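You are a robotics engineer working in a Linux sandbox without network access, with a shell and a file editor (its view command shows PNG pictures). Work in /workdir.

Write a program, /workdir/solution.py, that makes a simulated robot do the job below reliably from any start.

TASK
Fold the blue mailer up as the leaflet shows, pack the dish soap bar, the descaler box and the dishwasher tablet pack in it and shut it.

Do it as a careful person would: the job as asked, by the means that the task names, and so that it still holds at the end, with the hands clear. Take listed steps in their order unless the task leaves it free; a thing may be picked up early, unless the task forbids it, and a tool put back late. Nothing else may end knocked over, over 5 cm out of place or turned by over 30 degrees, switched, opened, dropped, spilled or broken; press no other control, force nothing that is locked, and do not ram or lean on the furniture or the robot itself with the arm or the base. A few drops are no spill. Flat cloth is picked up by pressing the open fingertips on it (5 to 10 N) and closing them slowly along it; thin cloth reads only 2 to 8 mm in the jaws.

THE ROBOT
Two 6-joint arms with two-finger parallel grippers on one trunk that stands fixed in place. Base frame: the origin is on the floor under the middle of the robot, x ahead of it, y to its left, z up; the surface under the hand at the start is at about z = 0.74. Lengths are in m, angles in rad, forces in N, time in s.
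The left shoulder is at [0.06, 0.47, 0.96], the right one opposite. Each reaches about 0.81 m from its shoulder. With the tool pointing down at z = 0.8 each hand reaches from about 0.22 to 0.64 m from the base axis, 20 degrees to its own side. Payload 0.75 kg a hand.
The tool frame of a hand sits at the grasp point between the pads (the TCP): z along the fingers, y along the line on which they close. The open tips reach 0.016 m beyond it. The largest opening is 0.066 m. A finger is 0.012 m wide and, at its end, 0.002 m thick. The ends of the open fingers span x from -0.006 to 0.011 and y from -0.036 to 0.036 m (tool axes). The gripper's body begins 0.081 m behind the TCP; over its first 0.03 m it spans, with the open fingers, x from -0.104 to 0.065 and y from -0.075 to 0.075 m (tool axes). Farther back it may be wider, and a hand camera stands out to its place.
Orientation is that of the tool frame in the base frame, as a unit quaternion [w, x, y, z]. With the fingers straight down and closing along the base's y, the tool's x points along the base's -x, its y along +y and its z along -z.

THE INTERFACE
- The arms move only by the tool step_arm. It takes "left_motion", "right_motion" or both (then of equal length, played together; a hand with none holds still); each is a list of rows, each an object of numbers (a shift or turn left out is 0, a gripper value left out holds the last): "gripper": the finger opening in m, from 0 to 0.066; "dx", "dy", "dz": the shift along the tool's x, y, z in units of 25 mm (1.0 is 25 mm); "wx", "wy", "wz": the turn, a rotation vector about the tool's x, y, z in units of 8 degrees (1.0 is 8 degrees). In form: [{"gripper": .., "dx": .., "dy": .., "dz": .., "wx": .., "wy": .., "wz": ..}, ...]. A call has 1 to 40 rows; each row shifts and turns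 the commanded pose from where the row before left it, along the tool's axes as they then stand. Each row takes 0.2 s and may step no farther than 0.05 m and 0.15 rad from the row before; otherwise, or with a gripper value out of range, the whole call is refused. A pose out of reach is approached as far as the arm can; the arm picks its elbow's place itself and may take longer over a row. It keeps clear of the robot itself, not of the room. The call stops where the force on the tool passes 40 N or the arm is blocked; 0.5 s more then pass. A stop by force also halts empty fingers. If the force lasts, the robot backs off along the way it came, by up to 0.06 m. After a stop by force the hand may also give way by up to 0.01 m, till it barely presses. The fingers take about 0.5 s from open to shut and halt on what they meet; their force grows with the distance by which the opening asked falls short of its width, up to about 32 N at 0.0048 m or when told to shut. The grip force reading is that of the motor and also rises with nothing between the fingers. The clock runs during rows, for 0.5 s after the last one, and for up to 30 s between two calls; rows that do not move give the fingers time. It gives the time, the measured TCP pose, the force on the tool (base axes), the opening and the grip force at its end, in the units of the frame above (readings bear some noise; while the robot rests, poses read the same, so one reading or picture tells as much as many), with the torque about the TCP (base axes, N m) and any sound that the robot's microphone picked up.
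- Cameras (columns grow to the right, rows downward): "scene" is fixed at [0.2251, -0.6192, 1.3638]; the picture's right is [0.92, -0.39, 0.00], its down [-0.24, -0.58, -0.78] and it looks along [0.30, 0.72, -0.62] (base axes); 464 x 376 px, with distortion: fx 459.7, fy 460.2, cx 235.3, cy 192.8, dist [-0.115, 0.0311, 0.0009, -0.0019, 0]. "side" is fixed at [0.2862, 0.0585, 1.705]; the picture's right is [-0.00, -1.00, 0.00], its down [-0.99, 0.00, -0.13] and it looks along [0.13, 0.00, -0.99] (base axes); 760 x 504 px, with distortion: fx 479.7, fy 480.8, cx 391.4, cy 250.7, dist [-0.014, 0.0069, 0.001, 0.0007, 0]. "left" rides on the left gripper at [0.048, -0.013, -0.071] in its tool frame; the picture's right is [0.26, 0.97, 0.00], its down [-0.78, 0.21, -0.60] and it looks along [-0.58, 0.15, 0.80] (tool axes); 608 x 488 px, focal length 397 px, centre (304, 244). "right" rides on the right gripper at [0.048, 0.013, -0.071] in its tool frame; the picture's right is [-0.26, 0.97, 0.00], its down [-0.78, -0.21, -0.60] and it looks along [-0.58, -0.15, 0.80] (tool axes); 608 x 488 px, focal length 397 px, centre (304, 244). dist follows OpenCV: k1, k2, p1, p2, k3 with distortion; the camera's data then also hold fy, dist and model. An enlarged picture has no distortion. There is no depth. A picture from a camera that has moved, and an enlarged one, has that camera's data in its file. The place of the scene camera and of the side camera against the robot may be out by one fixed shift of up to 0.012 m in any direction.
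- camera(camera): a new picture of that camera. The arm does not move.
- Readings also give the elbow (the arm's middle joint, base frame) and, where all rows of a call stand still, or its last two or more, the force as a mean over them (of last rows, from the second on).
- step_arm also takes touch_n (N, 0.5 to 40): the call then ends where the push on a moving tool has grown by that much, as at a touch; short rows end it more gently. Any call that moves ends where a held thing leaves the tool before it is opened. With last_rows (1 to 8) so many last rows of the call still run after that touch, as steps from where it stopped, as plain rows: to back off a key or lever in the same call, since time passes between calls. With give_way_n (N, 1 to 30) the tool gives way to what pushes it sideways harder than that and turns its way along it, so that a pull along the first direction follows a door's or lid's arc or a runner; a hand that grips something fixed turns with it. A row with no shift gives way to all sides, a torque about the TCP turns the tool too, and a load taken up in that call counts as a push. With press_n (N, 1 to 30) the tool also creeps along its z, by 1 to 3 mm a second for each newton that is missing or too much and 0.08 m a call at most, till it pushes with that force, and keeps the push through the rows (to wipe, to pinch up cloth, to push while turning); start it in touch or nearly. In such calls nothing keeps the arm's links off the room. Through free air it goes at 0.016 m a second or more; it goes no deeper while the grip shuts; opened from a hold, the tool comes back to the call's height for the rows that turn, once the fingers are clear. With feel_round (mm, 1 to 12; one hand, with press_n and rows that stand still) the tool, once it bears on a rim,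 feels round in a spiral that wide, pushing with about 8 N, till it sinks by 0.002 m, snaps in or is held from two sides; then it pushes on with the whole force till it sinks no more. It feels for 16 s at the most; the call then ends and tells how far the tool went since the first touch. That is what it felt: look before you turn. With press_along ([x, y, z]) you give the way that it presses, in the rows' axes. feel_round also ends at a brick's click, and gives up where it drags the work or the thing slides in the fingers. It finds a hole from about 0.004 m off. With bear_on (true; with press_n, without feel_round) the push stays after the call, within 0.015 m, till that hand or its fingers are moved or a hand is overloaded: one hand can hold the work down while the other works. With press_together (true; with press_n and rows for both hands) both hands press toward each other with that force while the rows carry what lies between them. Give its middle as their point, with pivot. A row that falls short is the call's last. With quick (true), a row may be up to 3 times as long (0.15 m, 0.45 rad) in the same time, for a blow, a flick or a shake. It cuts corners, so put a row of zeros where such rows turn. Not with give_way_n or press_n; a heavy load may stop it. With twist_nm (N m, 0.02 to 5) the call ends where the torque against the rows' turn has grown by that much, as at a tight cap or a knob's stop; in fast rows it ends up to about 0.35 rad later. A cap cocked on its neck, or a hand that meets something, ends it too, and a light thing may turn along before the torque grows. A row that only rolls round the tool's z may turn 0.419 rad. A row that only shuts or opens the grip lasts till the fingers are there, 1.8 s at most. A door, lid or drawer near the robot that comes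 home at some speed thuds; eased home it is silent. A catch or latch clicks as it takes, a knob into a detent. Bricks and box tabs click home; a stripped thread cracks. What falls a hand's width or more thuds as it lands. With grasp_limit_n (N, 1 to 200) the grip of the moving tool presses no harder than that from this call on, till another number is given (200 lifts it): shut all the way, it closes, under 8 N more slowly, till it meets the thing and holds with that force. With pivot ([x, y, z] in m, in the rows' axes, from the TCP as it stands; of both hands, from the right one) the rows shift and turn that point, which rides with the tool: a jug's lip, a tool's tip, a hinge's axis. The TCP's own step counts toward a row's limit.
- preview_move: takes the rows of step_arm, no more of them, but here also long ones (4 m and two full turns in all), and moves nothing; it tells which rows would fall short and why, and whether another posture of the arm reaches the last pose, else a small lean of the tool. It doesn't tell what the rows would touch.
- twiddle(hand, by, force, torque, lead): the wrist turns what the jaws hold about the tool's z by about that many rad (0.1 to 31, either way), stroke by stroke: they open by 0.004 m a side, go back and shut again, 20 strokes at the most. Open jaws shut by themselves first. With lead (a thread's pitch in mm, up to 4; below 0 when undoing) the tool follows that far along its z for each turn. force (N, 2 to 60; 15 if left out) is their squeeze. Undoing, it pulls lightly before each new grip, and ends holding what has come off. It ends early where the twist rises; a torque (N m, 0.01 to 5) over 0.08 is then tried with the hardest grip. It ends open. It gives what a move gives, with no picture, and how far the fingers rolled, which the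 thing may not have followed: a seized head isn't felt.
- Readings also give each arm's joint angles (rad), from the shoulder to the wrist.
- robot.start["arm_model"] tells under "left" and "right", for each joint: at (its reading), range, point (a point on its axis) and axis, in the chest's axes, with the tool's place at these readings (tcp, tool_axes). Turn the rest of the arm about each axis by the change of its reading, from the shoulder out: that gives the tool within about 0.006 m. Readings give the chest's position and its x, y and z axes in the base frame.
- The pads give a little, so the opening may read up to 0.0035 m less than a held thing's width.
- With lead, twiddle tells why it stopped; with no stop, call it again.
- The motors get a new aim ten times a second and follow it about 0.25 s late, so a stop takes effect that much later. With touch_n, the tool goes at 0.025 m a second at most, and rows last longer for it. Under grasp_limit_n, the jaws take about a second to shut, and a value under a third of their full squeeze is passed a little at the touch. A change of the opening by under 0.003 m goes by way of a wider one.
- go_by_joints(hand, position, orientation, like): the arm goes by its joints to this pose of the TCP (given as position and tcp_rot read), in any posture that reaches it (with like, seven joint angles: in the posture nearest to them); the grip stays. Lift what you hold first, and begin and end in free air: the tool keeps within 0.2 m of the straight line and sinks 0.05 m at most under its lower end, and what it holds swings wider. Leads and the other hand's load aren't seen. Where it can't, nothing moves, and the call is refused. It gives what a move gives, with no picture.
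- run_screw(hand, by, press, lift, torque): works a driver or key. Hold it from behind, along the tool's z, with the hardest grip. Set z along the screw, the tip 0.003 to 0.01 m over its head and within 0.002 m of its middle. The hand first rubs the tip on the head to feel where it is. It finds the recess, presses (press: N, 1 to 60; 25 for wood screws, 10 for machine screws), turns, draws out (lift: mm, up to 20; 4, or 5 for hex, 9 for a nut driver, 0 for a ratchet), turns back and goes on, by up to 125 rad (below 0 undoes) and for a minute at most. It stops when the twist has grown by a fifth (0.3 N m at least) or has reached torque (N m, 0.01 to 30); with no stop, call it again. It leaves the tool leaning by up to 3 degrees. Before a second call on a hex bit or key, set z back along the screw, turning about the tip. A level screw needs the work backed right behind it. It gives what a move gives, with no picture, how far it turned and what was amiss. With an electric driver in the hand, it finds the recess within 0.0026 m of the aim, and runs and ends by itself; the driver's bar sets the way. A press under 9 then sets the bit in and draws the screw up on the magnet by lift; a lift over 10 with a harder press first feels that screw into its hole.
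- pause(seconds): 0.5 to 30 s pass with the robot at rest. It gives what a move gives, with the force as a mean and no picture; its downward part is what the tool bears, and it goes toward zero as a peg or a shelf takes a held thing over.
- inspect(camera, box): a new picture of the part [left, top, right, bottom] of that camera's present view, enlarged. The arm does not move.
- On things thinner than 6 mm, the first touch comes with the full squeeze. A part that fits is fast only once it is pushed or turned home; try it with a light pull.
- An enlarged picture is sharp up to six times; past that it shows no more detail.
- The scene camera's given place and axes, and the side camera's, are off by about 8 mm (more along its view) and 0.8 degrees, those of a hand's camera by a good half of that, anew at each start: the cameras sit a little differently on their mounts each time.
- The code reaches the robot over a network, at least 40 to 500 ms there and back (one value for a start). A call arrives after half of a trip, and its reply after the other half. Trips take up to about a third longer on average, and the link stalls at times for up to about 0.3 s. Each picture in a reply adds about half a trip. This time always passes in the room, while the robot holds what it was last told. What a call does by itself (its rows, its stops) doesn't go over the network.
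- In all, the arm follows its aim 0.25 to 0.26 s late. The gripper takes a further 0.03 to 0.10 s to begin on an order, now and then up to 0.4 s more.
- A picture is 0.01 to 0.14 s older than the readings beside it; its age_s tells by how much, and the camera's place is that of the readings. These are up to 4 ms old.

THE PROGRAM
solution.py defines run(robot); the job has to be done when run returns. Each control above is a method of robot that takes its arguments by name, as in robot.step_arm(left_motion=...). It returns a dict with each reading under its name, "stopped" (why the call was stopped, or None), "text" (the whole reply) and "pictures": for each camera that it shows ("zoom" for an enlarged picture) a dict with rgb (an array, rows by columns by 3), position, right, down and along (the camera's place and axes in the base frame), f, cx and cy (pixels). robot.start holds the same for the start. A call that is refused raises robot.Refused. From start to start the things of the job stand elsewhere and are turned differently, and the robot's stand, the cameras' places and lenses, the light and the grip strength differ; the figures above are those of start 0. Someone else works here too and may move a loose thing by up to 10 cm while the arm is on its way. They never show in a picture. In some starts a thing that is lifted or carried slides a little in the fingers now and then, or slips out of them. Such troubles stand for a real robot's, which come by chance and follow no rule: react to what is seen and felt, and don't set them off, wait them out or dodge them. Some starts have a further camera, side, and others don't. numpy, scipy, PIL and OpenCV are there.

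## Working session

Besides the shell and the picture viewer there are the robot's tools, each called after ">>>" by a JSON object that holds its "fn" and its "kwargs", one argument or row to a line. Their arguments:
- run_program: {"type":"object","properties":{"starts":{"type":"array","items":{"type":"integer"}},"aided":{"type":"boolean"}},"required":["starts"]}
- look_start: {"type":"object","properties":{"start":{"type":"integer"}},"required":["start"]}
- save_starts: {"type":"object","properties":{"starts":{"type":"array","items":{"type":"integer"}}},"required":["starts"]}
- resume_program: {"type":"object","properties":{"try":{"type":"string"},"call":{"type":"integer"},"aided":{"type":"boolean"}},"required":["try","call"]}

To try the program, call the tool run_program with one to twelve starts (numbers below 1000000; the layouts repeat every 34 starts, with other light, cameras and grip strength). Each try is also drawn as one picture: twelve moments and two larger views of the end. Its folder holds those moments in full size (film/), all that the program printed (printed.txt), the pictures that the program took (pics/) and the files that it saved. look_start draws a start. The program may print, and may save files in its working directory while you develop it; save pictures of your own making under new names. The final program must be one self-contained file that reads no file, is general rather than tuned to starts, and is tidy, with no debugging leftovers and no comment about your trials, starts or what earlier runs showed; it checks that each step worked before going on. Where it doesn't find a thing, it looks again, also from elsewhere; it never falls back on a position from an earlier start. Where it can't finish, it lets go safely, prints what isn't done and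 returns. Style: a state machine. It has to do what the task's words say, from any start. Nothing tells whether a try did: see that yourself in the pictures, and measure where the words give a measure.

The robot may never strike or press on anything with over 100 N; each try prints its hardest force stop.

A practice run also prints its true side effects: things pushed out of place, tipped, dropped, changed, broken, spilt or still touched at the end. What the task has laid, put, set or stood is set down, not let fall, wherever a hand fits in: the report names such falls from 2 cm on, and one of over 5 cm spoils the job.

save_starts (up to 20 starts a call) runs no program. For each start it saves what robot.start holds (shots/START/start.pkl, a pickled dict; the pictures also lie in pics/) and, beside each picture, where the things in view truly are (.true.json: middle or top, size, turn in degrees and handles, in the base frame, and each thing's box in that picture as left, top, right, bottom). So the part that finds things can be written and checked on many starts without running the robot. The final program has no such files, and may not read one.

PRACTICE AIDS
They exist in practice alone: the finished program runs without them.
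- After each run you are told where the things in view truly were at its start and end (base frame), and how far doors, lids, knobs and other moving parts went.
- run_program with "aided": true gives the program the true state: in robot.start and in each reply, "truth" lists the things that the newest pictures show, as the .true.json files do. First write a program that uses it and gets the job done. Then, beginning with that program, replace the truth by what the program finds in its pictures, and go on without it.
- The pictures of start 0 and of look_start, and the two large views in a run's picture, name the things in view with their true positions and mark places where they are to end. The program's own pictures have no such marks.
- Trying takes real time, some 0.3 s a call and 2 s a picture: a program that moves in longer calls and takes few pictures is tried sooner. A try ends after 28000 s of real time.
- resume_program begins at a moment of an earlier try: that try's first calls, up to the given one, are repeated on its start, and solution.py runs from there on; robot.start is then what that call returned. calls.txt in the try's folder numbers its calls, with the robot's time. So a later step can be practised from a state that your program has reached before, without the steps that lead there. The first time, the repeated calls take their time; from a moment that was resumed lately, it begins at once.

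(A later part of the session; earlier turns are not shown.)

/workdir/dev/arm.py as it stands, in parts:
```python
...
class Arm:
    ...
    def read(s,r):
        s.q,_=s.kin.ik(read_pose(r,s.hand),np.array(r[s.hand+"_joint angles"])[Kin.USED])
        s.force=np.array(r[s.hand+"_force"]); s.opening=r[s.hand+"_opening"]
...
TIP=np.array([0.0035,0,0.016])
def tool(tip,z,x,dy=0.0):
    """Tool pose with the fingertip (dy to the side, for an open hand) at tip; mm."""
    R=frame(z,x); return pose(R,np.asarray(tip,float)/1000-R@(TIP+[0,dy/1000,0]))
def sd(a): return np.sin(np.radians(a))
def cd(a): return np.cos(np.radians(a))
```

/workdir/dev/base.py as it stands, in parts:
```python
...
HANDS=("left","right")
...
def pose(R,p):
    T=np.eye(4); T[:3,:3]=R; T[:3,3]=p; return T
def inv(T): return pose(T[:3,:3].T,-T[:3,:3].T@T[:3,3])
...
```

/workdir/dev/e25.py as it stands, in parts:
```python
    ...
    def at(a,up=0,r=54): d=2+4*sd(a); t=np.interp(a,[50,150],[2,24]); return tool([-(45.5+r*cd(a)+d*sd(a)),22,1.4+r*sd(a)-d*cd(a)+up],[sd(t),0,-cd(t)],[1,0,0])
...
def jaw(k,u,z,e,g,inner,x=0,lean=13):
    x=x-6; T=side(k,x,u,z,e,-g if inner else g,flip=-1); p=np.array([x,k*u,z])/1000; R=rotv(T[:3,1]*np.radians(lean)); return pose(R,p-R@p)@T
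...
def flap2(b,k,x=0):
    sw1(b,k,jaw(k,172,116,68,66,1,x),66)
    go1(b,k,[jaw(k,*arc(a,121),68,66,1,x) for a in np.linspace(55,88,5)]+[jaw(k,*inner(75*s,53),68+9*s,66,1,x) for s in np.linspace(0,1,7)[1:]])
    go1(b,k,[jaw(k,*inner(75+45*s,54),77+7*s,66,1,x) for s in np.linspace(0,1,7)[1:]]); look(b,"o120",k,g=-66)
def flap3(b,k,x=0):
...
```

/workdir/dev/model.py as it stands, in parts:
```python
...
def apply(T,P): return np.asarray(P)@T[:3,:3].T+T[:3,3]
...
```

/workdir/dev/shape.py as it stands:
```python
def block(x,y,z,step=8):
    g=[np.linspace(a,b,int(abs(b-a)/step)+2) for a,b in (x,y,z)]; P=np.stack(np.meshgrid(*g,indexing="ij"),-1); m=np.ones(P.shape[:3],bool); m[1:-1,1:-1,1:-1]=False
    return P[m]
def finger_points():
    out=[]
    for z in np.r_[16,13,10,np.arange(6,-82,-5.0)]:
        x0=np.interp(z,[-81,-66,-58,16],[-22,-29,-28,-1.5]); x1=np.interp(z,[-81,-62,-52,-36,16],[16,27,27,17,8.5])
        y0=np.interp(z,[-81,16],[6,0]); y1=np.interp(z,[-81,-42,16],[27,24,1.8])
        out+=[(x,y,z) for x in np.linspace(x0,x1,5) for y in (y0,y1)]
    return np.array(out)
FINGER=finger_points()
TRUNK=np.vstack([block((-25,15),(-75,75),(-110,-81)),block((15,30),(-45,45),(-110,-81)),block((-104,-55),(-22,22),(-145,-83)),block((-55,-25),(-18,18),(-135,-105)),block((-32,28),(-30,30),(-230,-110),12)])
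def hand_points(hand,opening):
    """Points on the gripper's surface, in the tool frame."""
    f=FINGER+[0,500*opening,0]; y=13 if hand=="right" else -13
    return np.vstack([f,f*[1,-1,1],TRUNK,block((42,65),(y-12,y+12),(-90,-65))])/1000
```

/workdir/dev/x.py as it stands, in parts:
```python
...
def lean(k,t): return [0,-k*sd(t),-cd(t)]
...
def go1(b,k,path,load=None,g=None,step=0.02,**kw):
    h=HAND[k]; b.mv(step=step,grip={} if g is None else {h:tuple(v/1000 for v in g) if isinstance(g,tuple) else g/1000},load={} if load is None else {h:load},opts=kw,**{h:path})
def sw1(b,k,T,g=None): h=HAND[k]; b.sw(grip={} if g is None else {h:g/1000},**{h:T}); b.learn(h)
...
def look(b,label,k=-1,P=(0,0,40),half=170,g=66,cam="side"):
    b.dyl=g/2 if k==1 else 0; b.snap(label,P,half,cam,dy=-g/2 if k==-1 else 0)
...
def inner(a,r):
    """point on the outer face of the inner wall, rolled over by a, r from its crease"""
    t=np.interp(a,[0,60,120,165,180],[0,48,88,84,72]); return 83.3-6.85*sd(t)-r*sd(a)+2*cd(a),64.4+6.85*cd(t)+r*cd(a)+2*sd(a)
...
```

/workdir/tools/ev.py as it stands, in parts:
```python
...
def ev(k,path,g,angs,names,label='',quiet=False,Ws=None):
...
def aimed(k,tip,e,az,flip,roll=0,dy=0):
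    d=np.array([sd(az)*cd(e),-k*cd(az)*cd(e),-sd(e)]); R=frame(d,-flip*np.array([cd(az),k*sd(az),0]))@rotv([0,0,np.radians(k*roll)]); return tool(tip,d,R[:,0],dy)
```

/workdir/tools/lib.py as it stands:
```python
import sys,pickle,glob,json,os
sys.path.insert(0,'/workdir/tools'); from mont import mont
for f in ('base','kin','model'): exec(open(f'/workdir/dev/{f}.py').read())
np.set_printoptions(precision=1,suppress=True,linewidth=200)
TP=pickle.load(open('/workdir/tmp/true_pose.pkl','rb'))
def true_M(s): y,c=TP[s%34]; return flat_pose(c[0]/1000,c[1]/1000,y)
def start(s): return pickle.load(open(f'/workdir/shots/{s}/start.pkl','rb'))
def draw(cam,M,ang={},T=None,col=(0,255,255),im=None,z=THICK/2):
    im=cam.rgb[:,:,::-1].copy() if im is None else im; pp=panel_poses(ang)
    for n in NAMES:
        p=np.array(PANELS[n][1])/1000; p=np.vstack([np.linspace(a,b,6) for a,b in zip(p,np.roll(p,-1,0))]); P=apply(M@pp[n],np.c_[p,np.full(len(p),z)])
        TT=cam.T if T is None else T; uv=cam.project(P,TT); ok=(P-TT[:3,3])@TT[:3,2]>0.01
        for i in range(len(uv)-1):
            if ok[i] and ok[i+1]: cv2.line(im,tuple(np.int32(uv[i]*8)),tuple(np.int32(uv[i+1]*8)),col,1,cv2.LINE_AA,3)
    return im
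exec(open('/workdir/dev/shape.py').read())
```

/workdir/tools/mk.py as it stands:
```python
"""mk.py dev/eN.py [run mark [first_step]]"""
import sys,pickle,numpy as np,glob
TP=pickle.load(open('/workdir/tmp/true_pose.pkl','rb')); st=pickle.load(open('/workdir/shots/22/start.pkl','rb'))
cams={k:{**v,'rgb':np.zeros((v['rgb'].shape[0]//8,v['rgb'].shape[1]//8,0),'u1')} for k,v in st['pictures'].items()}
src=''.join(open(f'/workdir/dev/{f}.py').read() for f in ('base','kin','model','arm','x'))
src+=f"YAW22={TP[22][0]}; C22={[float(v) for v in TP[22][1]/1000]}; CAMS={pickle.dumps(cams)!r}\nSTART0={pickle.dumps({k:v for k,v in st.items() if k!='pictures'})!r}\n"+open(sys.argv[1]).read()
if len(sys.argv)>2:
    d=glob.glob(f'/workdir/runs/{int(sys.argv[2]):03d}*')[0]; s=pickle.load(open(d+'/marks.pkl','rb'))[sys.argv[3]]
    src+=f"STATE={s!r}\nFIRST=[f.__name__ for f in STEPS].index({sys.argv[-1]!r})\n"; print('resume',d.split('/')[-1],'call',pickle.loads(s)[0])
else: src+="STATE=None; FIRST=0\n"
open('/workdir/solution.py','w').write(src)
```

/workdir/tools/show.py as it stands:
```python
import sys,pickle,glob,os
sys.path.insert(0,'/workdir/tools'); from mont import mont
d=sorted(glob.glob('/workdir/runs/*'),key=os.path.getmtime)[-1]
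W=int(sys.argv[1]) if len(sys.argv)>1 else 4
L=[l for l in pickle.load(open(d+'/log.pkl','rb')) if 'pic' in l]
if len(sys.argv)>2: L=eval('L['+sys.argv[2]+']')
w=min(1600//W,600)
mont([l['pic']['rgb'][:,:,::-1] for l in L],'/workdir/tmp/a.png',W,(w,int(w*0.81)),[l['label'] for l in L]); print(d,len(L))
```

>>> {"fn": "resume_program", "kwargs": {
  "try": "049_start22",
  "call": 133,
  "aided": true
}}

```text
start 22: the program ran to its end; ended at 242 s after 50 calls; force stops 1, the hardest at 40 N; side effects: parcel front is still touched; parcel right inner is still touched; picture: runs/052_start22/film.png
truly, at the start (base frame, m): blue mailer middle [0.305, 0.025, 0.741], turned -91.0 degrees; dish soap bar middle [0.287, 0.337, 0.749], turned -31.0 degrees; blue mailer inside top [0.309, 0.025, 0.743], turned -91.0 degrees; descaler box middle [0.521, 0.192, 0.748], turned -110.0 degrees; dishwasher tablet pack middle [0.476, -0.189, 0.748], turned -54.0 degrees; vent tube middle [0.442, 0.425, 0.8], turned -90.0 degrees; vent tube middle [0.372, 0.425, 0.8], turned -90.0 degrees; vent tube middle [0.512, 0.425, 0.8], turned -90.0 degrees; blue mailer right wall top middle [0.303, -0.125, 0.741], turned to -0.0 degrees (shut 90.0, open 0.0); blue mailer right outer wall middle [0.304, -0.09, 0.741], turned to -0.0 degrees (shut 90.0, open 0.0); blue mailer right back ear middle [0.379, -0.075, 0.741], turned to 0.0 degrees (shut 90.0, open 0.0); blue mailer right inner wall middle [0.303, -0.159, 0.741], turned to -0.0 degrees (shut 90.0, open 0.0); blue mailer right front ear middle [0.229, -0.074, 0.741], turned to -0.0 degrees (shut 90.0, open 0.0); blue mailer right lid wing middle [0.456, -0.071, 0.741], turned to 0.0 degrees (shut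 90.0, open 0.0); blue mailer back wall middle [0.382, 0.024, 0.741], turned to -0.0 degrees (shut 90.0, open 0.0); blue mailer front wall middle [0.228, 0.026, 0.741], turned to 0.0 degrees (shut 90.0, open 0.0)
truly, at the end (base frame, m): blue mailer middle [0.369, 0.019, 0.742], turned -90.0 degrees; blue mailer inside top [0.373, 0.019, 0.743], turned -90.0 degrees; descaler box middle [0.521, 0.195, 0.748], turned -110.0 degrees; dishwasher tablet pack middle [0.258, -0.302, 0.748], turned 0.0 degrees; blue mailer right inner wall middle [0.369, -0.027, 0.802], turned to 1.5 degrees (shut 90.0, open 0.0); blue mailer right wall top middle [0.369, -0.061, 0.804], turned to 91.9 degrees (shut 90.0, open 0.0); blue mailer left front ear middle [0.315, 0.117, 0.771], turned to -17.4 degrees (shut 90.0, open 0.0); blue mailer front wall middle [0.321, 0.019, 0.773], turned to 86.0 degrees (shut 90.0, open 0.0); blue mailer right front ear middle [0.341, -0.061, 0.773], turned to 90.0 degrees (shut 90.0, open 0.0); blue mailer right outer wall middle [0.369, -0.064, 0.773], turned to 90.4 degrees (shut 90.0, open 0.0); blue mailer right back ear middle [0.397, -0.061, 0.773], turned to 90.0 degrees (shut 90.0, open 0.0); blue mailer right lid wing middle [0.422, -0.076, 0.847], turned to 1.1 degrees (shut 90.0, open 0.0); blue mailer lid middle [0.423, 0.019, 0.848], turned to 1.2 degrees (shut 90.0, open 0.0); blue mailer left outer wall middle [0.369, 0.134, 0.742], turned to 0.7 degrees (shut 90.0, open 0.0); blue mailer back wall middle [0.417, 0.019, 0.773], turned to 84.8 degrees (shut 90.0, open 0.0); blue mailer left back ear middle [0.423, 0.117, 0.771], turned to -18.9 degrees (shut 90.0, open 0.0)
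truly, parts that move: blue mailer right wall top turns from 90 (shut) to 0 (open) degrees: -0 at the start, -0 to 95.9 on the way, 91.9 at the end; blue mailer right outer wall turns from 90 (shut) to 0 (open) degrees: -0 at the start, -0 to 90.4 on the way, 90.4 at the end; blue mailer right back ear turns from 90 (shut) to 0 (open) degrees: 0 at the start, -19 to 143.2 on the way, 90 at the end; blue mailer right inner wall turns from 90 (shut) to 0 (open) degrees: -0 at the start, -0 to 13.8 on the way, 1.5 at the end; blue mailer right front ear turns from 90 (shut) to 0 (open) degrees: -0 at the start, -22.4 to 134.8 on the way, 90 at the end; blue mailer right lid wing turns from 90 (shut) to 0 (open) degrees: 0 at the start, 0 to 1.2 on the way, 1.1 at the end; blue mailer back wall turns from 90 (shut) to 0 (open) degrees: -0 at the start, -0 to 93.2 on the way, 84.8 at the end; blue mailer front wall turns from 90 (shut) to 0 (open) degrees: 0 at the start, 0 to 88.6 on the way, 86 at the end
 0.742] -89.0
ear start L -47 44 33 / -2 2 14 R -75 -101 22 / -2 -3 2 | Lback ear=-19 Lfront ear=-17 M[ 0 -1  2] y0 t0 Rfront ear=-14 back=85 front=86
ear peak L -47 44 33 / -2 2 15 R -20 -61 24 / -0 -4 2 | Lback ear=-19 Lfront ear=-17 M[ 0 -1  2] y0 t0 Rback ear=-19 Rfront ear=135 back=85 front=86
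ear off L -47 44 33 / -1 3 14 R -19 -158 56 / 1 1 -2 | Lback ear=-19 Lfront ear=-17 M[ 0 -1  2] y0 t0 Rback ear=-19 Rfront ear=73 back=85 front=86
ear start L -47 44 33 / -1 2 14 R 72 -99 9 / 3 3 -3 | Lback ear=-19 Lfront ear=-17 M[ 0 -1  2] y0 t0 Rback ear=-18 Rfront ear=73 back=85 front=86
ear peak L -47 44 33 / -2 2 14 R 26 -59 28 / -2 -4 3 | Lfront ear=-17 M[ 0 -1  2] y0 t0 Rback ear=143 Rfront ear=73 back=77 front=86
ear off L -47 44 33 / -1 2 14 R 23 -157 55 / 3 1 -3 | Lfront ear=-17 M[ 0 -1  2] y0 t0 Rback ear=78 Rfront ear=73 back=77 front=86
home [0.367, 0.016, 0.742] -90.0
tilted L -47 57 65 / 3 -3 -2 R -5 -221 150 / 3 1 -2 | Lback ear=-19 Lfront ear=-17 Louter=4 Ltop=2 M[-1  6 38] y1 t13 Rfront ear=73 back=77 front=81
fork L -48 57 65 / 2 -3 -3 R -6 -144 104 / -2 -2 2 | Lback ear=-19 Lfront ear=-17 Louter=4 Ltop=2 M[-1  7 38] y1 t14 Rback ear=78 Rfront ear=73 back=77 front=81
down L -47 49 32 / -6 9 20 R -3 -118 146 / -0 -2 -3 | Lback ear=-19 Lfront ear=-17 M[-1  5  1] y0 t0 Rfront ear=81 Rinner=8 Router=42 Rtop=10 back=77 front=87
88 L -47 49 32 / -5 7 18 R -4 -56 170 / -2 -3 0 | Lback ear=-19 Lfront ear=-17 M[0 5 2] y0 t0 Rfront ear=87 Rinner=8 Router=77 Rtop=9 back=77 front=87
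o70 L -47 48 32 / -5 9 18 R -3 -0 141 / -3 -3 2 | Lfront ear=-17 M[0 5 1] y0 t0 Rback ear=90 Rfront ear=90 Rinner=14 Router=90 Rtop=55 back=77 front=87
off L -47 48 32 / -5 8 18 R -5 -163 183 / 3 1 -1 | Lback ear=-19 Lfront ear=-17 M[0 4 2] y0 t0 Rfront ear=81 Rtop=25 back=77 front=87
home [0.367, 0.02, 0.742] -90.0
nudge L -47 44 32 / -3 6 17 R 13 -27 218 / 4 2 -1 | Lback ear=-19 Lfront ear=-17 M[0 0 3] y0 t2 Rfront ear=82 back=93 front=89 lid=6
nudged L -47 43 32 / -3 5 18 R -4 -164 184 / 3 0 -1 | Lback ear=-19 Lfront ear=-17 M[ 0 -1  2] y0 t0 Rtop=25 back=88 front=86
o120 L -47 43 32 / -1 3 15 R -5 -76 65 / -7 -6 27 | Lfront ear=-17 M[ 1 -2  1] y0 t0 Rback ear=91 Rfront ear=90 Rinner=2 Router=90 Rtop=96 back=85 front=86
STOP stopped in row 3 (right hand): the force on the tool passed its limit at 40 N (the readings are from after the stop); the commanded pose is now the measured one
ERR stopped
marks {'begin': 133, 'earsR': 138, 'forkR': 156, 'roll1R': 165, 'roll2R': 177}
```

```bash
cd /workdir; python3 - <<'E'
s=open('dev/e25.py').read()
s=s.replace("[jaw(k,*inner(75*s,53),68+9*s,66,1,x) for s in np.linspace(0,1,7)[1:]]","[jaw(k,*inner(75*s,53-10*s),68+9*s,66,1,x) for s in np.linspace(0,1,7)[1:]]")
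s=s.replace("[jaw(k,*inner(75+45*s,54),77+7*s,66,1,x)","[jaw(k,*inner(75+45*s,43+10*s*s),77+7*s,66,1,x)")
open('dev/e25.py','w').write(s)
E
python3 tools/mk.py dev/e25.py 49 earsR begin && time python3 tools/dry.py
```

```text
resume 049_start22 call 133

dry ok 69 calls 174 s  call 3 ['begin:567', 'carry_box:523'] gap 9000 plate 37 low 34 {'l:left wing': 8}
  call 11 ['earsR:555', 'ears:538'] gap 9000 plate 62 low 8 {'r:right wing': 7}
  call 22 ['roll1R:559', 'go1:348'] gap 9000 plate 62 low 30 {'r:lid': 7, 'r:tuck': 0}
  call 23 ['roll1R:559', 'go1:348'] gap 9000 plate 62 low 30 {'r:lid': 7, 'r:tuck': 0}
  call 47 ['earsL:563', 'ears:538'] gap 9000 plate 62 low 8 {'l:left wing': 7}
  call 51 ['forkL:564', 'fork:542'] gap 9000 plate 61 low 44 {'r:right top': 1}
  call 53 ['forkL:564', 'fork:544'] gap 9000 plate 48 low 43 {'r:right top': 1}

real	0m8.969s
user	0m7.251s
sys	0m0.152s
```

>>> {"fn": "resume_program", "kwargs": {
  "try": "049_start22",
  "call": 133,
  "aided": true
}}

```text
start 22: the program ran to its end; ended at 243 s after 50 calls; force stops 1, the hardest at 40 N; side effects: parcel front is still touched; parcel right roll is still touched; parcel right inner is still touched; picture: runs/053_start22/film.png
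truly, at the start (base frame, m): blue mailer middle [0.305, 0.025, 0.741], turned -91.0 degrees; dish soap bar middle [0.287, 0.337, 0.749], turned -31.0 degrees; blue mailer inside top [0.309, 0.025, 0.743], turned -91.0 degrees; descaler box middle [0.521, 0.192, 0.748], turned -110.0 degrees; dishwasher tablet pack middle [0.476, -0.189, 0.748], turned -54.0 degrees; vent tube middle [0.442, 0.425, 0.8], turned -90.0 degrees; vent tube middle [0.372, 0.425, 0.8], turned -90.0 degrees; vent tube middle [0.512, 0.425, 0.8], turned -90.0 degrees; blue mailer right wall top middle [0.303, -0.125, 0.741], turned to -0.0 degrees (shut 90.0, open 0.0); blue mailer right outer wall middle [0.304, -0.09, 0.741], turned to -0.0 degrees (shut 90.0, open 0.0); blue mailer right back ear middle [0.379, -0.075, 0.741], turned to 0.0 degrees (shut 90.0, open 0.0); blue mailer right inner wall middle [0.303, -0.159, 0.741], turned to -0.0 degrees (shut 90.0, open 0.0); blue mailer right front ear middle [0.229, -0.074, 0.741], turned to -0.0 degrees (shut 90.0, open 0.0); blue mailer right lid wing middle [0.456, -0.071, 0.741], turned to 0.0 degrees (shut 90.0, open 0.0); blue mailer back wall middle [0.382, 0.024, 0.741], turned to -0.0 degrees (shut 90.0, open 0.0); blue mailer front wall middle [0.228, 0.026, 0.741], turned to 0.0 degrees (shut 90.0, open 0.0)
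truly, at the end (base frame, m): blue mailer middle [0.369, 0.018, 0.742], turned -90.0 degrees; blue mailer inside top [0.373, 0.019, 0.743], turned -90.0 degrees; descaler box middle [0.521, 0.195, 0.748], turned -110.0 degrees; dishwasher tablet pack middle [0.258, -0.302, 0.748], turned 0.0 degrees; blue mailer right inner wall middle [0.369, -0.027, 0.804], turned to -1.0 degrees (shut 90.0, open 0.0); blue mailer right wall top middle [0.37, -0.061, 0.804], turned to 91.0 degrees (shut 90.0, open 0.0); blue mailer left front ear middle [0.315, 0.117, 0.771], turned to -17.5 degrees (shut 90.0, open 0.0); blue mailer front wall middle [0.321, 0.018, 0.773], turned to 85.7 degrees (shut 90.0, open 0.0); blue mailer right outer wall middle [0.37, -0.065, 0.773], turned to 89.9 degrees (shut 90.0, open 0.0); blue mailer right front ear middle [0.342, -0.062, 0.773], turned to 89.4 degrees (shut 90.0, open 0.0); blue mailer right back ear middle [0.397, -0.061, 0.773], turned to 89.4 degrees (shut 90.0, open 0.0); blue mailer right lid wing middle [0.421, -0.076, 0.847], turned to 1.1 degrees (shut 90.0, open 0.0); blue mailer lid middle [0.421, 0.019, 0.848], turned to 1.2 degrees (shut 90.0, open 0.0); blue mailer left outer wall middle [0.368, 0.133, 0.742], turned to 0.8 degrees (shut 90.0, open 0.0); blue mailer back wall middle [0.417, 0.019, 0.773], turned to 86.3 degrees (shut 90.0, open 0.0); blue mailer left back ear middle [0.422, 0.117, 0.771], turned to -18.9 degrees (shut 90.0, open 0.0)
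truly, parts that move: blue mailer right wall top turns from 90 (shut) to 0 (open) degrees: -0 at the start, -0 to 97 on the way, 91 at the end; blue mailer right outer wall turns from 90 (shut) to 0 (open) degrees: -0 at the start, -0 to 90.3 on the way, 89.9 at the end; blue mailer right back ear turns from 90 (shut) to 0 (open) degrees: 0 at the start, -19 to 141.7 on the way, 89.4 at the end; blue mailer right inner wall turns from 90 (shut) to 0 (open) degrees: -0 at the start, -3.9 to 13.9 on the way, -1 at the end; blue mailer right front ear turns from 90 (shut) to 0 (open) degrees: -0 at the start, -22.4 to 135.5 on the way, 89.4 at the end; blue mailer right lid wing turns from 90 (shut) to 0 (open) degrees: 0 at the start, 0 to 1.2 on the way, 1.1 at the end; blue mailer back wall turns from 90 (shut) to 0 (open) degrees: -0 at the start, -0 to 93.2 on the way, 86.3 at the end; blue mailer front wall turns from 90 (shut) to 0 (open) degrees: 0 at the start, 0 to 88.9 on the way, 85.7 at the end
.742] -90.0
ear start L -48 43 33 / -1 4 16 R -74 -101 22 / -2 -2 2 | Lback ear=-19 Lfront ear=-17 M[ 0 -1  2] y0 t0 Rfront ear=-16 back=85 front=86
ear peak L -48 43 33 / -2 3 17 R -20 -61 23 / -0 -3 1 | Lback ear=-19 Lfront ear=-17 M[ 0 -1  2] y0 t0 Rback ear=-19 Rfront ear=135 back=85 front=86
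ear off L -48 43 33 / -2 3 15 R -20 -158 56 / 2 2 -3 | Lback ear=-19 Lfront ear=-17 M[ 0 -1  2] y0 t0 Rback ear=-19 Rfront ear=73 back=85 front=86
ear start L -47 43 33 / -2 2 16 R 73 -99 9 / 4 2 -3 | Lback ear=-19 Lfront ear=-17 M[ 0 -1  2] y0 t0 Rback ear=-17 Rfront ear=73 back=85 front=86
ear peak L -47 43 32 / -1 2 16 R 27 -61 28 / -3 -3 2 | Lfront ear=-17 M[ 0 -1  2] y0 t0 Rback ear=142 Rfront ear=73 back=78 front=86
ear off L -47 43 32 / -0 2 16 R 23 -157 55 / 2 2 -3 | Lfront ear=-17 M[ 0 -1  2] y0 t0 Rback ear=77 Rfront ear=73 back=78 front=86
home [0.366, 0.016, 0.742] -90.0
tilted L -47 56 65 / 2 -3 -2 R -4 -222 150 / 2 1 -2 | Lback ear=-19 Lfront ear=-17 Louter=4 Ltop=2 M[ 0  6 39] y1 t14 Rfront ear=73 back=78 front=81
fork L -47 56 66 / 2 -2 -2 R -7 -144 104 / -2 -1 2 | Lback ear=-19 Lfront ear=-17 Louter=4 Ltop=2 M[ 0  6 39] y1 t14 Rback ear=77 Rfront ear=73 back=78 front=81
down L -47 48 32 / -6 10 22 R -4 -117 146 / -0 -2 -3 | Lback ear=-19 Lfront ear=-17 M[0 5 1] y0 t0 Rfront ear=81 Rinner=8 Router=43 Rtop=9 back=78 front=87
88 L -47 48 32 / -5 8 19 R -5 -56 170 / -2 -2 1 | Lback ear=-19 Lfront ear=-17 M[0 4 1] y0 t0 Rfront ear=88 Rinner=8 Router=77 Rtop=8 back=77 front=87
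o70 L -46 48 32 / -4 8 19 R -4 -1 141 / -1 -2 3 | Lfront ear=-17 M[1 4 1] y0 t0 Rback ear=90 Rfront ear=90 Rinner=14 Router=90 Rtop=54 back=77 front=87
off L -46 48 32 / -6 8 18 R -5 -163 183 / 2 2 -1 | Lback ear=-19 Lfront ear=-17 M[1 4 2] y0 t0 Rfront ear=81 Rtop=24 back=77 front=87
home [0.367, 0.02, 0.742] -90.0
nudge L -47 43 32 / -4 7 17 R 12 -27 218 / 4 2 -1 | Lback ear=-19 Lfront ear=-17 M[ 0 -1  4] y0 t3 Rfront ear=82 back=93 front=89 lid=6
nudged L -47 43 32 / -2 6 18 R -5 -164 183 / 2 1 -2 | Lback ear=-19 Lfront ear=-17 M[ 0 -1  2] y0 t0 Rtop=24 back=88 front=86
o120 L -46 42 32 / -1 2 14 R -4 -79 66 / -6 -6 27 | Lfront ear=-18 M[ 0 -2  1] y0 t0 Rback ear=109 Rfront ear=89 Rinner=-4 Router=88 Rtop=97 back=86 front=86
STOP stopped in row 4 (right hand): the force on the tool passed its limit at 40 N (the readings are from after the stop); the commanded pose is now the measured one
ERR stopped
marks {'begin': 133, 'earsR': 138, 'forkR': 156, 'roll1R': 165, 'roll2R': 177}
```

```bash
cd /workdir; grep -n "def flap2" -A8 solution.py | cut -c1-220; python3 tools/show.py 3 -3:; tail -8 runs/053_start22/calls.txt | cut -c1-260
```

```text
457:def flap2(b,k,x=0):
458-    sw1(b,k,jaw(k,172,116,68,66,1,x),66)
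459-    go1(b,k,[jaw(k,*arc(a,121),68,66,1,x) for a in np.linspace(55,88,5)]+[jaw(k,*inner(75*s,53),68+12*s,66,1,x) for s in np.linspace(0,1,7)[1:]])
460-    go1(b,k,[jaw(k,*inner(75+45*s,54),80+10*s,66,1,x) for s in np.linspace(0,1,7)[1:]]); look(b,"o120",k,g=-66)
461-def flap3(b,k,x=0):
462-    h=HAND[k]; P=[inner(a,54) for a in (120,126,132,138,144,150,156,162)]; G=np.linspace(66,30,8)
463-    go1(b,k,[jaw(k,*p,90,g,1,x) for p,g in zip(P[1:],G[1:])],g=(66,30)); look(b,"g30",k,g=-30)
464-    for attempt in range(3):
465-        go1(b,k,[jaw(k,75,12,90,10,1,x)]*2,g=0,load=[0,0,0],grasp_limit_n=200); look(b,"shut",k,g=-10); print(b.arm[h].opening,b.r["right_gripper_force"]); heard=b.r.get("heard")
--
570:def flap2(b,k,x=0):
571-    sw1(b,k,jaw(k,172,116,68,66,1,x),66)
572-    go1(b,k,[jaw(k,*arc(a,121),68,66,1,x) for a in np.linspace(55,88,5)]+[jaw(k,*inner(75*s,53-10*s),68+9*s,66,1,x) for s in np.linspace(0,1,7)[1:]])
573-    go1(b,k,[jaw(k,*inner(75+45*s,43+10*s*s),77+7*s,66,1,x) for s in np.linspace(0,1,7)[1:]]); look(b,"o120",k,g=-66)
574-def flap3(b,k,x=0):
575-    h=HAND[k]; P=[inner(a,54) for a in (120,126,132,138,144,150,156,162)]; G=np.linspace(66,30,8); E=np.linspace(84,90,8)
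576-    go1(b,k,[jaw(k,*p,e,g,1,x) for p,g,e in zip(P[1:],G[1:],E[1:])],g=(66,30)); look(b,"g30",k,g=-30)
577-    for attempt in range(2):
578-        go1(b,k,[jaw(k,75,12,90,10,1,x)]*2,g=0,load=[0,0,0],grasp_limit_n=200); look(b,"shut",k,g=-10); print(b.arm[h].opening); heard=b.r.get("heard")
/workdir/runs/053_start22 3
176 223.8 s step_arm
177 223.8 s inspect
178 232.5 s step_arm
179 236.6 s step_arm
180 239.6 s step_arm
181 241.4 s step_arm
182 241.4 s inspect
183 242.7 s step_arm
```

View /workdir/tmp/a.png

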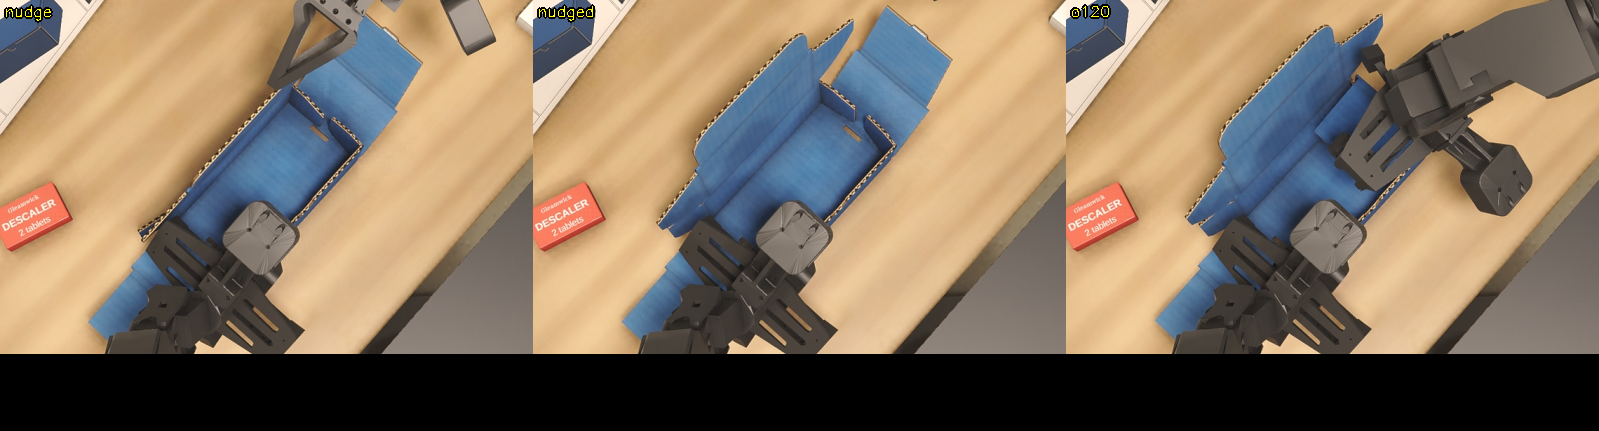

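```bash
cd /workdir; cat > tools/lg.py <<'E'
exec(open('/workdir/tools/des.py').read())
d=glob.glob(f'/workdir/runs/{int(sys.argv[1]):03d}*')[0]; L=pickle.load(open(d+'/log.pkl','rb')); h=sys.argv[2]
ARM["left"].off=np.radians([-1.0,-0.1,0.1,2.0,0.4,-2.6]); ARM["right"].off=np.radians([-0.2,0.2,-0.4,0.2,0.7,-4.2])
W=pose(np.eye(3),[float(sys.argv[3]),float(sys.argv[4]),0.74]); a=ARM[h]
for l in eval('L['+sys.argv[5]+']'):
    if 'pic' in l: print('pic',l['label']); continue
    q,qd,qc=l['q'][h]; g=l['r'][h+'_opening']/2; f=lambda q:[np.round(apply(inv(W)@a.at(q),TIP+[0,s*g,0])*1000) for s in (1,-1)]
    print('is',*f(q),'aim',*f(qd),'F',np.round(l['r'][h+'_force']),'dq',np.degrees(q-qd).round(1))
E
python3 tools/lg.py 53 right 0.367 0.020 -7:; python3 tools/lg.py 48 right 0.367 0.034 40:52
```

```text
pic nudge
is [  -4. -200.  128.] [  -5. -164.  183.] aim [  -6. -200.  130.] [  -6. -164.  185.] F [ 2.  1. -2.] dq [-0.4  0.7 -0.2  0.2  0.6 -1. ]
pic nudged
is [  -6. -235.   88.] [  -5. -174.  113.] aim [  -6. -233.   91.] [  -6. -172.  116.] F [-1. -2.  1.] dq [-0.4  0.4  0.1  0.5 -0.1 -0.6]
is [  -4. -102.   69.] [ -4. -38.  84.] aim [  -6. -101.   66.] [ -6. -36.  81.] F [-2. -5.  5.] dq [-0.3 -0.3 -0.1 -0.   0.3 -0.1]
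is [ -3. -79.  66.] [ -5. -14.  76.] aim [ -6. -95.  33.] [ -6. -29.  40.] F [-6. -6. 27.] dq [ 1.  -3.1 -1.  -0.8  0.6  0.6]
pic o120
pic o120
is [ -4. -87.  17.] [ -5. -56.  18.] aim [ -3. -88.  14.] [ -4. -58.  14.] F [-1. -2.  1.] dq [ 0.2 -0.3 -0.1  0.1  0.2  0.2]
pic g30
is [  1. -83.  18.] [  1. -75.  18.] aim [ -3. -84.  12.] [ -3. -76.  12.] F [ 4.  6. -0.] dq [-0.2 -0.7  0.1 -0.6 -0.2  0.4]
pic shut
is [  1. -84.  16.] [  1. -75.  16.] aim [ -3. -85.  10.] [ -3. -76.  10.] F [ 2.  0. 14.] dq [-0.3 -0.7  0.2 -0.2 -0.3  0.3]
pic push
is [  0. -84.  16.] [  0. -76.  16.] aim [  1. -84.  16.] [  1. -76.  16.] F [2. 4. 0.] dq [-0.   0.  -0.   0.3  0.1  0.1]
is [  -5. -104.   20.] [ -6. -59.  19.] aim [  -2. -103.   20.] [ -4. -58.  20.] F [-1. -1. -2.] dq [ 0.1  0.  -0.   0.3  0.5  0.1]
is [ -25. -176.  126.] [ -27. -132.  134.] aim [ -25. -178.  125.] [ -26. -134.  133.] F [ 2.  4. -1.] dq [ 0.1  0.4 -0.8  0.3  0.8 -0.2]
pic latched
is [ -25. -177.  126.] [ -27. -133.  134.] aim [ -25. -178.  125.] [ -26. -134.  133.] F [ 3.  3. -0.] dq [ 0.2 -0.  -0.2  0.   0.2 -0.1]
```

```bash
cd /workdir; python3 - <<'E'
s=open('dev/e25.py').read()
i=s.index("def flap2("); j=s.index("def flap3(")
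s=s[:i]+'''def onflap(o,t,i,r):
    a=o+t+i; return 83.3+63*cd(o)+6.85*cd(o+t)+r*cd(a)+2*sd(a),1.4+63*sd(o)+6.85*sd(o+t)+r*sd(a)-2*cd(a)
def flap2(b,k,x=0):
    sw1(b,k,jaw(k,175,105,68,66,1,x),66)
    go1(b,k,[jaw(k,*onflap(*c),e,66,1,x) for *c,e in ((36,25,5,46,68),(50,28,8,45,68),(65,32,11,44,68),(80,35,13,44,68),(93,36,13,44,68),(93,50,14,44,69),(92,64,14,44,71))]); look(b,"o78",k,g=-66)
    go1(b,k,[jaw(k,*onflap(*c),e,66,1,x) for *c,e in ((92,78,14,44,74),(91,92,14,46,78),(90,95,18,49,81),(90,95,25,53,84))]); look(b,"o120",k,g=-66)
'''+s[j:]
open('dev/e25.py','w').write(s)
E
python3 tools/mk.py dev/e25.py 49 earsR begin && time python3 tools/dry.py
```

```text
resume 049_start22 call 133

dry ok 69 calls 173 s  call 3 ['begin:567', 'carry_box:523'] gap 9000 plate 37 low 34 {'l:left wing': 8}
  call 11 ['earsR:555', 'ears:538'] gap 9000 plate 62 low 8 {'r:right wing': 7}
  call 22 ['roll1R:559', 'go1:348'] gap 9000 plate 62 low 30 {'r:lid': 7, 'r:tuck': 0}
  call 23 ['roll1R:559', 'go1:348'] gap 9000 plate 62 low 30 {'r:lid': 7, 'r:tuck': 0}
  call 47 ['earsL:563', 'ears:538'] gap 9000 plate 62 low 8 {'l:left wing': 7}
  call 51 ['forkL:564', 'fork:542'] gap 9000 plate 61 low 44 {'r:right top': 1}
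  call 53 ['forkL:564', 'fork:544'] gap 9000 plate 48 low 43 {'r:right top': 1}

real	0m9.304s
user	0m8.292s
sys	0m0.542s
```

>>> {"fn": "resume_program", "kwargs": {
  "try": "049_start22",
  "call": 133,
  "aided": true
}}

```text
start 22: the program ran to its end; ended at 342 s after 127 calls; force stops 0; side effects: none; picture: runs/054_start22/film.png
truly, at the start (base frame, m): blue mailer middle [0.305, 0.025, 0.741], turned -91.0 degrees; dish soap bar middle [0.287, 0.337, 0.749], turned -31.0 degrees; blue mailer inside top [0.309, 0.025, 0.743], turned -91.0 degrees; descaler box middle [0.521, 0.192, 0.748], turned -110.0 degrees; dishwasher tablet pack middle [0.476, -0.189, 0.748], turned -54.0 degrees; vent tube middle [0.442, 0.425, 0.8], turned -90.0 degrees; vent tube middle [0.372, 0.425, 0.8], turned -90.0 degrees; vent tube middle [0.512, 0.425, 0.8], turned -90.0 degrees; blue mailer right wall top middle [0.303, -0.125, 0.741], turned to -0.0 degrees (shut 90.0, open 0.0); blue mailer right outer wall middle [0.304, -0.09, 0.741], turned to -0.0 degrees (shut 90.0, open 0.0); blue mailer right back ear middle [0.379, -0.075, 0.741], turned to 0.0 degrees (shut 90.0, open 0.0); blue mailer right inner wall middle [0.303, -0.159, 0.741], turned to -0.0 degrees (shut 90.0, open 0.0); blue mailer right front ear middle [0.229, -0.074, 0.741], turned to -0.0 degrees (shut 90.0, open 0.0); blue mailer right lid wing middle [0.456, -0.071, 0.741], turned to 0.0 degrees (shut 90.0, open 0.0); blue mailer back wall middle [0.382, 0.024, 0.741], turned to -0.0 degrees (shut 90.0, open 0.0); blue mailer front wall middle [0.228, 0.026, 0.741], turned to 0.0 degrees (shut 90.0, open 0.0)
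truly, at the end (base frame, m): blue mailer middle [0.377, 0.017, 0.741], turned -86.0 degrees; dish soap bar middle [0.287, 0.337, 0.749], turned -31.0 degrees; blue mailer inside top [0.381, 0.017, 0.743], turned -86.0 degrees; descaler box middle [0.518, 0.183, 0.748], turned -104.0 degrees; dishwasher tablet pack middle [0.258, -0.302, 0.748], turned 0.0 degrees; blue mailer right wall top middle [0.382, -0.063, 0.805], turned to 83.1 degrees (shut 90.0, open 0.0); blue mailer left wall top middle [0.372, 0.097, 0.805], turned to 82.0 degrees (shut 90.0, open 0.0); blue mailer left lid wing middle [0.426, 0.115, 0.847], turned to -0.0 degrees (shut 90.0, open 0.0); blue mailer right front ear middle [0.354, -0.065, 0.773], turned to 89.3 degrees (shut 90.0, open 0.0); blue mailer right lid wing middle [0.438, -0.074, 0.847], turned to 1.0 degrees (shut 90.0, open 0.0); blue mailer right outer wall middle [0.382, -0.067, 0.773], turned to 89.5 degrees (shut 90.0, open 0.0); blue mailer right inner wall middle [0.382, -0.06, 0.775], turned to 96.2 degrees (shut 90.0, open 0.0); blue mailer left front ear middle [0.344, 0.095, 0.773], turned to 89.3 degrees (shut 90.0, open 0.0); blue mailer left outer wall middle [0.372, 0.1, 0.773], turned to 89.5 degrees (shut 90.0, open 0.0); blue mailer left inner wall middle [0.372, 0.093, 0.775], turned to 97.3 degrees (shut 90.0, open 0.0); blue mailer right back ear middle [0.411, -0.061, 0.773], turned to 89.3 degrees (shut 90.0, open 0.0)
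truly, parts that move: blue mailer right wall top turns from 90 (shut) to 0 (open) degrees: -0 at the start, -0 to 95.6 on the way, 83.1 at the end; blue mailer right outer wall turns from 90 (shut) to 0 (open) degrees: -0 at the start, -0 to 90.4 on the way, 89.5 at the end; blue mailer right back ear turns from 90 (shut) to 0 (open) degrees: 0 at the start, -19 to 140.5 on the way, 89.3 at the end; blue mailer right inner wall turns from 90 (shut) to 0 (open) degrees: -0 at the start, -0 to 111.8 on the way, 96.2 at the end; blue mailer right front ear turns from 90 (shut) to 0 (open) degrees: -0 at the start, -22.4 to 136 on the way, 89.3 at the end; blue mailer right lid wing turns from 90 (shut) to 0 (open) degrees: 0 at the start, 0 to 1.2 on the way, 1 at the end; blue mailer back wall turns from 90 (shut) to 0 (open) degrees: -0 at the start, -0 to 93.2 on the way, 84.4 at the end; blue mailer front wall turns from 90 (shut) to 0 (open) degrees: 0 at the start, 0 to 89.2 on the way, 85.9 at the end
outer=90 Rtop=80 back=84 front=86
down L -6 117 146 / -1 2 -2 R -49 -38 46 / -6 -10 21 | Linner=8 Louter=44 Ltop=9 M[-1 -4  1] y2 t0 Rback ear=89 Rfront ear=89 Rinner=99 Router=90 Rtop=80 back=84 front=87
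88 L -6 55 170 / -3 2 1 R -49 -37 46 / -4 -9 18 | Linner=7 Louter=79 Ltop=8 M[-1 -4  1] y2 t0 Rback ear=89 Rfront ear=89 Rinner=99 Router=90 Rtop=80 back=84 front=87
o70 L -5 -0 140 / -2 4 2 R -49 -37 46 / -5 -10 18 | Lfront ear=90 Linner=13 Ltop=59 M[-1 -4  1] y2 t0 Rback ear=89 Rfront ear=89 Rinner=99 Router=90 Rtop=80 front=87
off L -6 167 184 / 2 -1 -1 R -49 -37 46 / -4 -8 18 | Lfront ear=82 M[-1 -3  2] y2 t0 Rback ear=89 Rfront ear=89 Rinner=99 Router=90 Rtop=80 back=84 front=87
home [0.37, 0.018, 0.742] -88.0
o78 L -5 96 55 / -2 3 2 R -47 -33 46 / -2 -5 16 | Lback ear=90 Lfront ear=90 Linner=11 Louter=90 Ltop=71 M[1 1 2] y3 t0 Rfront ear=89 Rinner=99 Router=90 Rtop=80 front=87
o120 L -4 94 35 / -1 3 2 R -47 -33 46 / -3 -4 16 | Lback ear=90 Lfront ear=90 Linner=22 Louter=90 Ltop=96 M[1 1 2] y3 t0 Rfront ear=89 Rinner=99 Router=90 Rtop=80 back=84 front=87
g30 L -5 86 16 / -1 3 2 R -47 -33 46 / -3 -5 17 | Lback ear=89 Lfront ear=89 Linner=63 Louter=90 Ltop=95 M[1 1 2] y2 t0 Rback ear=89 Rfront ear=89 Rinner=99 Router=90 Rtop=80 front=87
shut L -1 84 17 / 4 -4 0 R -45 -33 46 / -1 -3 16 | Lback ear=89 Lfront ear=89 Linner=111 Louter=90 Ltop=69 M[4 0 2] y2 t1 Rback ear=89 Rfront ear=89 Rinner=99 Router=90 Rtop=80 front=87
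0.0081
push L -1 85 15 / 3 -0 14 R -45 -33 46 / -1 -3 15 | Lback ear=89 Lfront ear=89 Linner=100 Louter=90 Ltop=80 M[4 0 1] y2 t0 Rback ear=89 Rfront ear=89 Rinner=99 Router=90 Rtop=80 front=86
SOUND heard click
push L -3 85 8 / 4 -2 15 R -45 -33 45 / -2 -4 15 | Lback ear=89 Lfront ear=89 Linner=98 Louter=90 Ltop=82 M[4 0 1] y2 t0 Rback ear=89 Rfront ear=89 Rinner=99 Router=90 Rtop=80 front=86
latched L -32 155 129 / 1 -3 -2 R -12 -33 48 / -1 -3 15 | Ltop=82 M[4 1 2] y2 t0 Rback ear=89 Rfront ear=89 Rinner=99 Router=90 Rtop=80 back=84 front=86
let go L -32 156 129 / 2 -2 0 R -52 -129 123 / 2 1 -2 | Lfront ear=89 Linner=97 Louter=90 Ltop=82 M[ 7 -1  1] y4 t0 Rback ear=89 Rfront ear=89 Rinner=96 Router=90 Rtop=83
end L -32 156 129 / 2 -2 0 R -19 -129 125 / 2 1 -2 | Lfront ear=89 Linner=97 Louter=90 Ltop=82 M[ 7 -1  1] y4 t0 Rback ear=89 Rfront ear=89 Rinner=96 Router=90 Rtop=83
marks {'begin': 133, 'earsR': 138, 'forkR': 156, 'roll1R': 165, 'roll2R': 177, 'pinchR': 196, 'earsL': 204, 'forkL': 222, 'roll1L': 231, 'roll2L': 238, 'end': 260}
```

```bash
cd /workdir
cat > dev/second.py <<'E'
def lidpt(bk,l,s,d=0):
    A=bk+l; return np.array([45.55+62.9*cd(bk)+s*cd(A)-d*sd(A),0,1.4+62.9*sd(bk)+s*sd(A)+d*cd(A)])
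def drop(y,z,lean=14,back=0): return tool([4-back*sd(lean),y,z+5+back*cd(lean)],[sd(lean),0,-cd(lean)],[1,0,0])
def rim(k,z=0,t=42): return tool([-6,k*81,65.8+z+5*sd(t)],lean(k,t),[0,k,0])
def wingpose(k,f,rho=42):
    g=np.clip(cd(f)*1.5,-1,1)*np.clip(f/15,0,1); p=lidpt(84+6*g,1+4*g,50,rho*sd(f)-6*cd(f))+[0,k*(72.3+rho*cd(f)+3*sd(f)),0]
    return aimed(k,p,20,np.interp(f,[0,120],[-10,16]),-1,10)
def tuckpose(bk,l,t,u=53,r=15,be=15,sgn=-1):
    A=bk+l+t; rad=np.array([cd(A),0,sd(A)]); return tool(lidpt(bk,l,87.6)+r*rad+[0,-u,0],np.array([0,cd(be),0])+sd(be)*rad,sgn*rad)
def toppose(bk,l,dz=0,s=68,y=20): return tool(lidpt(bk,l,s,-2.5)+[0,y,dz],lean(1,30),[0,1,0])
E
cat > tmp/t.py <<'E'
exec(open('/workdir/tools/ev.py').read()); exec(open('/workdir/dev/second.py').read())
box={'back':84,'front':86,'lid':1,**{h+' '+n:a for h in HANDS for n,a in (('outer',90),('top',83),('inner',97),('back ear',90),('front ear',90))}}
for k,y,z,g in ((1,27,2.8,46),(-1,-26,2.8,48),(1,0,19.8,52)):
    for ln in (10,14): ev(k,[drop(y,z,ln,b) for b in (0,30,60,90)],g,box,NAMES[1:],f'drop {y} {ln}')
for k in (1,-1):
    ev(k,[rim(k)],66,box,['lid','left wing','right wing'],'rim')
    F=[-20,0,30,60,90,120,150,168]; ev(k,[wingpose(k,f) for f in F],0,box,['front','left top','right top','tuck'],'wing')
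b2={**box,'left wing':90,'right wing':90}
C=[(84,1,0),(84,1,30),(84,1,60),(84,1,85),(84,3,105),(82,25,105),(82,45,105),(82,65,102),(83,75,96),(84,82,92)]
for sgn in (1,-1):
  for be in (15,25):
    ev(-1,[tuckpose(*c,be=be,sgn=sgn) for c in C],3,lambda i:{**b2,'back':C[i][0],'lid':C[i][1],'tuck':C[i][2]},['front','right top','right wing','lid'],f'tuck {sgn} {be}')
for c in C: print(c,lidpt(c[0],c[1],87.6)+56.7*np.array([cd(sum(c)),0,sd(sum(c))]))
ev(1,[toppose(84,82),toppose(88,92)],66,b2,['front'],'top')
P=apply(tuckpose(*C[-1]),hand_points('right',0.003)); print(cKDTree(P).query(apply(toppose(84,82),hand_points('left',0.0)))[0].min())
print({(t['name'],tuple(t['size'])) for s in range(34) for f in glob.glob(f'/workdir/shots/{s}/pics/*.true.json') for t in json.load(open(f)) if 'size' in t and 'tube' not in t['name']})
E
python3 tmp/t.py
```

```text
drop 27 10 l bad 0 margin 10 q3-6 [(47, 76), (-9, -8), (51, 76), (-124, -109)] low 53 plate 61 {'front': 13, 'lid': 3, 'tuck': 17, 'left outer': 8, 'left top': 2, 'left inner': 1, 'left back ear': 10, 'left front ear': 4, 'left wing': 21}
drop 27 14 l bad 0 margin 11 q3-6 [(51, 80), (-14, -13), (47, 73), (-120, -106)] low 51 plate 52 {'front': 8, 'lid': 10, 'left outer': 7, 'left top': 2, 'left inner': 1, 'left back ear': 11, 'left front ear': 4, 'left wing': 23}
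drop -26 10 r bad 0 margin 16 q3-6 [(60, 90), (-10, -9), (44, 70), (-124, -112)] low 53 plate 65 {'front': 13, 'lid': 3, 'tuck': 17, 'right outer': 8, 'right top': 2, 'right inner': 1, 'right back ear': 10, 'right front ear': 4, 'right wing': 22}
drop -26 14 r bad 0 margin 17 q3-6 [(63, 93), (-16, -14), (40, 66), (-119, -108)] low 51 plate 55 {'front': 8, 'lid': 10, 'right outer': 7, 'right top': 2, 'right inner': 1, 'right back ear': 11, 'right front ear': 4, 'right wing': 23}
drop 0 10 l bad 1 margin 11 q3-6 [(46, 67), (-9, -8), (57, 77), (-124, -116)] low 70 plate 75 {'front': 22, 'lid': 5, 'tuck': 14}
drop 0 14 l bad 0 margin 4 q3-6 [(32, 72), (-13, -12), (53, 84), (-119, -107)] low 68 plate 57 {'front': 17, 'lid': 11, 'tuck': 22}
rim l bad 0 margin 38 q3-6 [(103, 105), (64, 69), (25, 40), (-111, -97)] low 88 plate 99 {'lid': 21, 'left wing': 4}
wing l bad 0 margin 23 q3-6 [(83, 116), (76, 147), (35, 75), (99, 131)] low 71 plate 62 {'tuck': 3}
rim r bad 0 margin 40 q3-6 [(107, 114), (67, 71), (29, 40), (-119, -104)] low 88 plate 119 {'lid': 21, 'right wing': 4}
wing r bad 0 margin 27 q3-6 [(92, 122), (74, 139), (39, 76), (102, 126)] low 71 plate 80 {'tuck': 3}
tuck 1 15 r bad 0 margin 18 q3-6 [(88, 119), (87, 130), (60, 96), (-147, 33)] low 19 plate 95 {'front': 6, 'right top': 0, 'right wing': 0, 'lid': 0}
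tuck 1 25 r bad 0 margin 11 q3-6 [(76, 118), (77, 136), (49, 105), (-137, 31)] low -1 plate 100 {'front': 8, 'right top': 3, 'right wing': 0, 'lid': 0}
tuck -1 15 r bad 0 margin -154 q3-6 [(90, 119), (88, 130), (61, 96), (-328, -145)] low -11 plate 91 {'front': 3, 'right top': 0, 'right wing': 0, 'lid': 0}
tuck -1 25 r bad 0 margin -144 q3-6 [(79, 118), (77, 136), (50, 105), (-319, -147)] low 12 plate 96 {'front': 7, 'right top': 0, 'right wing': 0, 'lid': 0}
(84, 1, 0) [ 64.7   0.  207.7]
(84, 1, 30) [ 35.8   0.  202.6]
(84, 1, 60) [ 13.3   0.  183.7]
(84, 1, 85) [  3.9   0.  161.1]
(84, 3, 105) [  1.2   0.  139.6]
(82, 25, 105) [-19.4   0.  117.4]
(82, 45, 105) [-33.3   0.   89. ]
(82, 65, 102) [-39.5   0.   58.5]
(83, 75, 96) [-43.6   0.   42.1]
(84, 82, 92) [-44.7   0.   29.7]
top l bad 0 margin 30 q3-6 [(79, 93), (24, 37), (34, 41), (-76, -46)] low 103 plate 92 {'front': 2}
0.07025475237832411
set()
```

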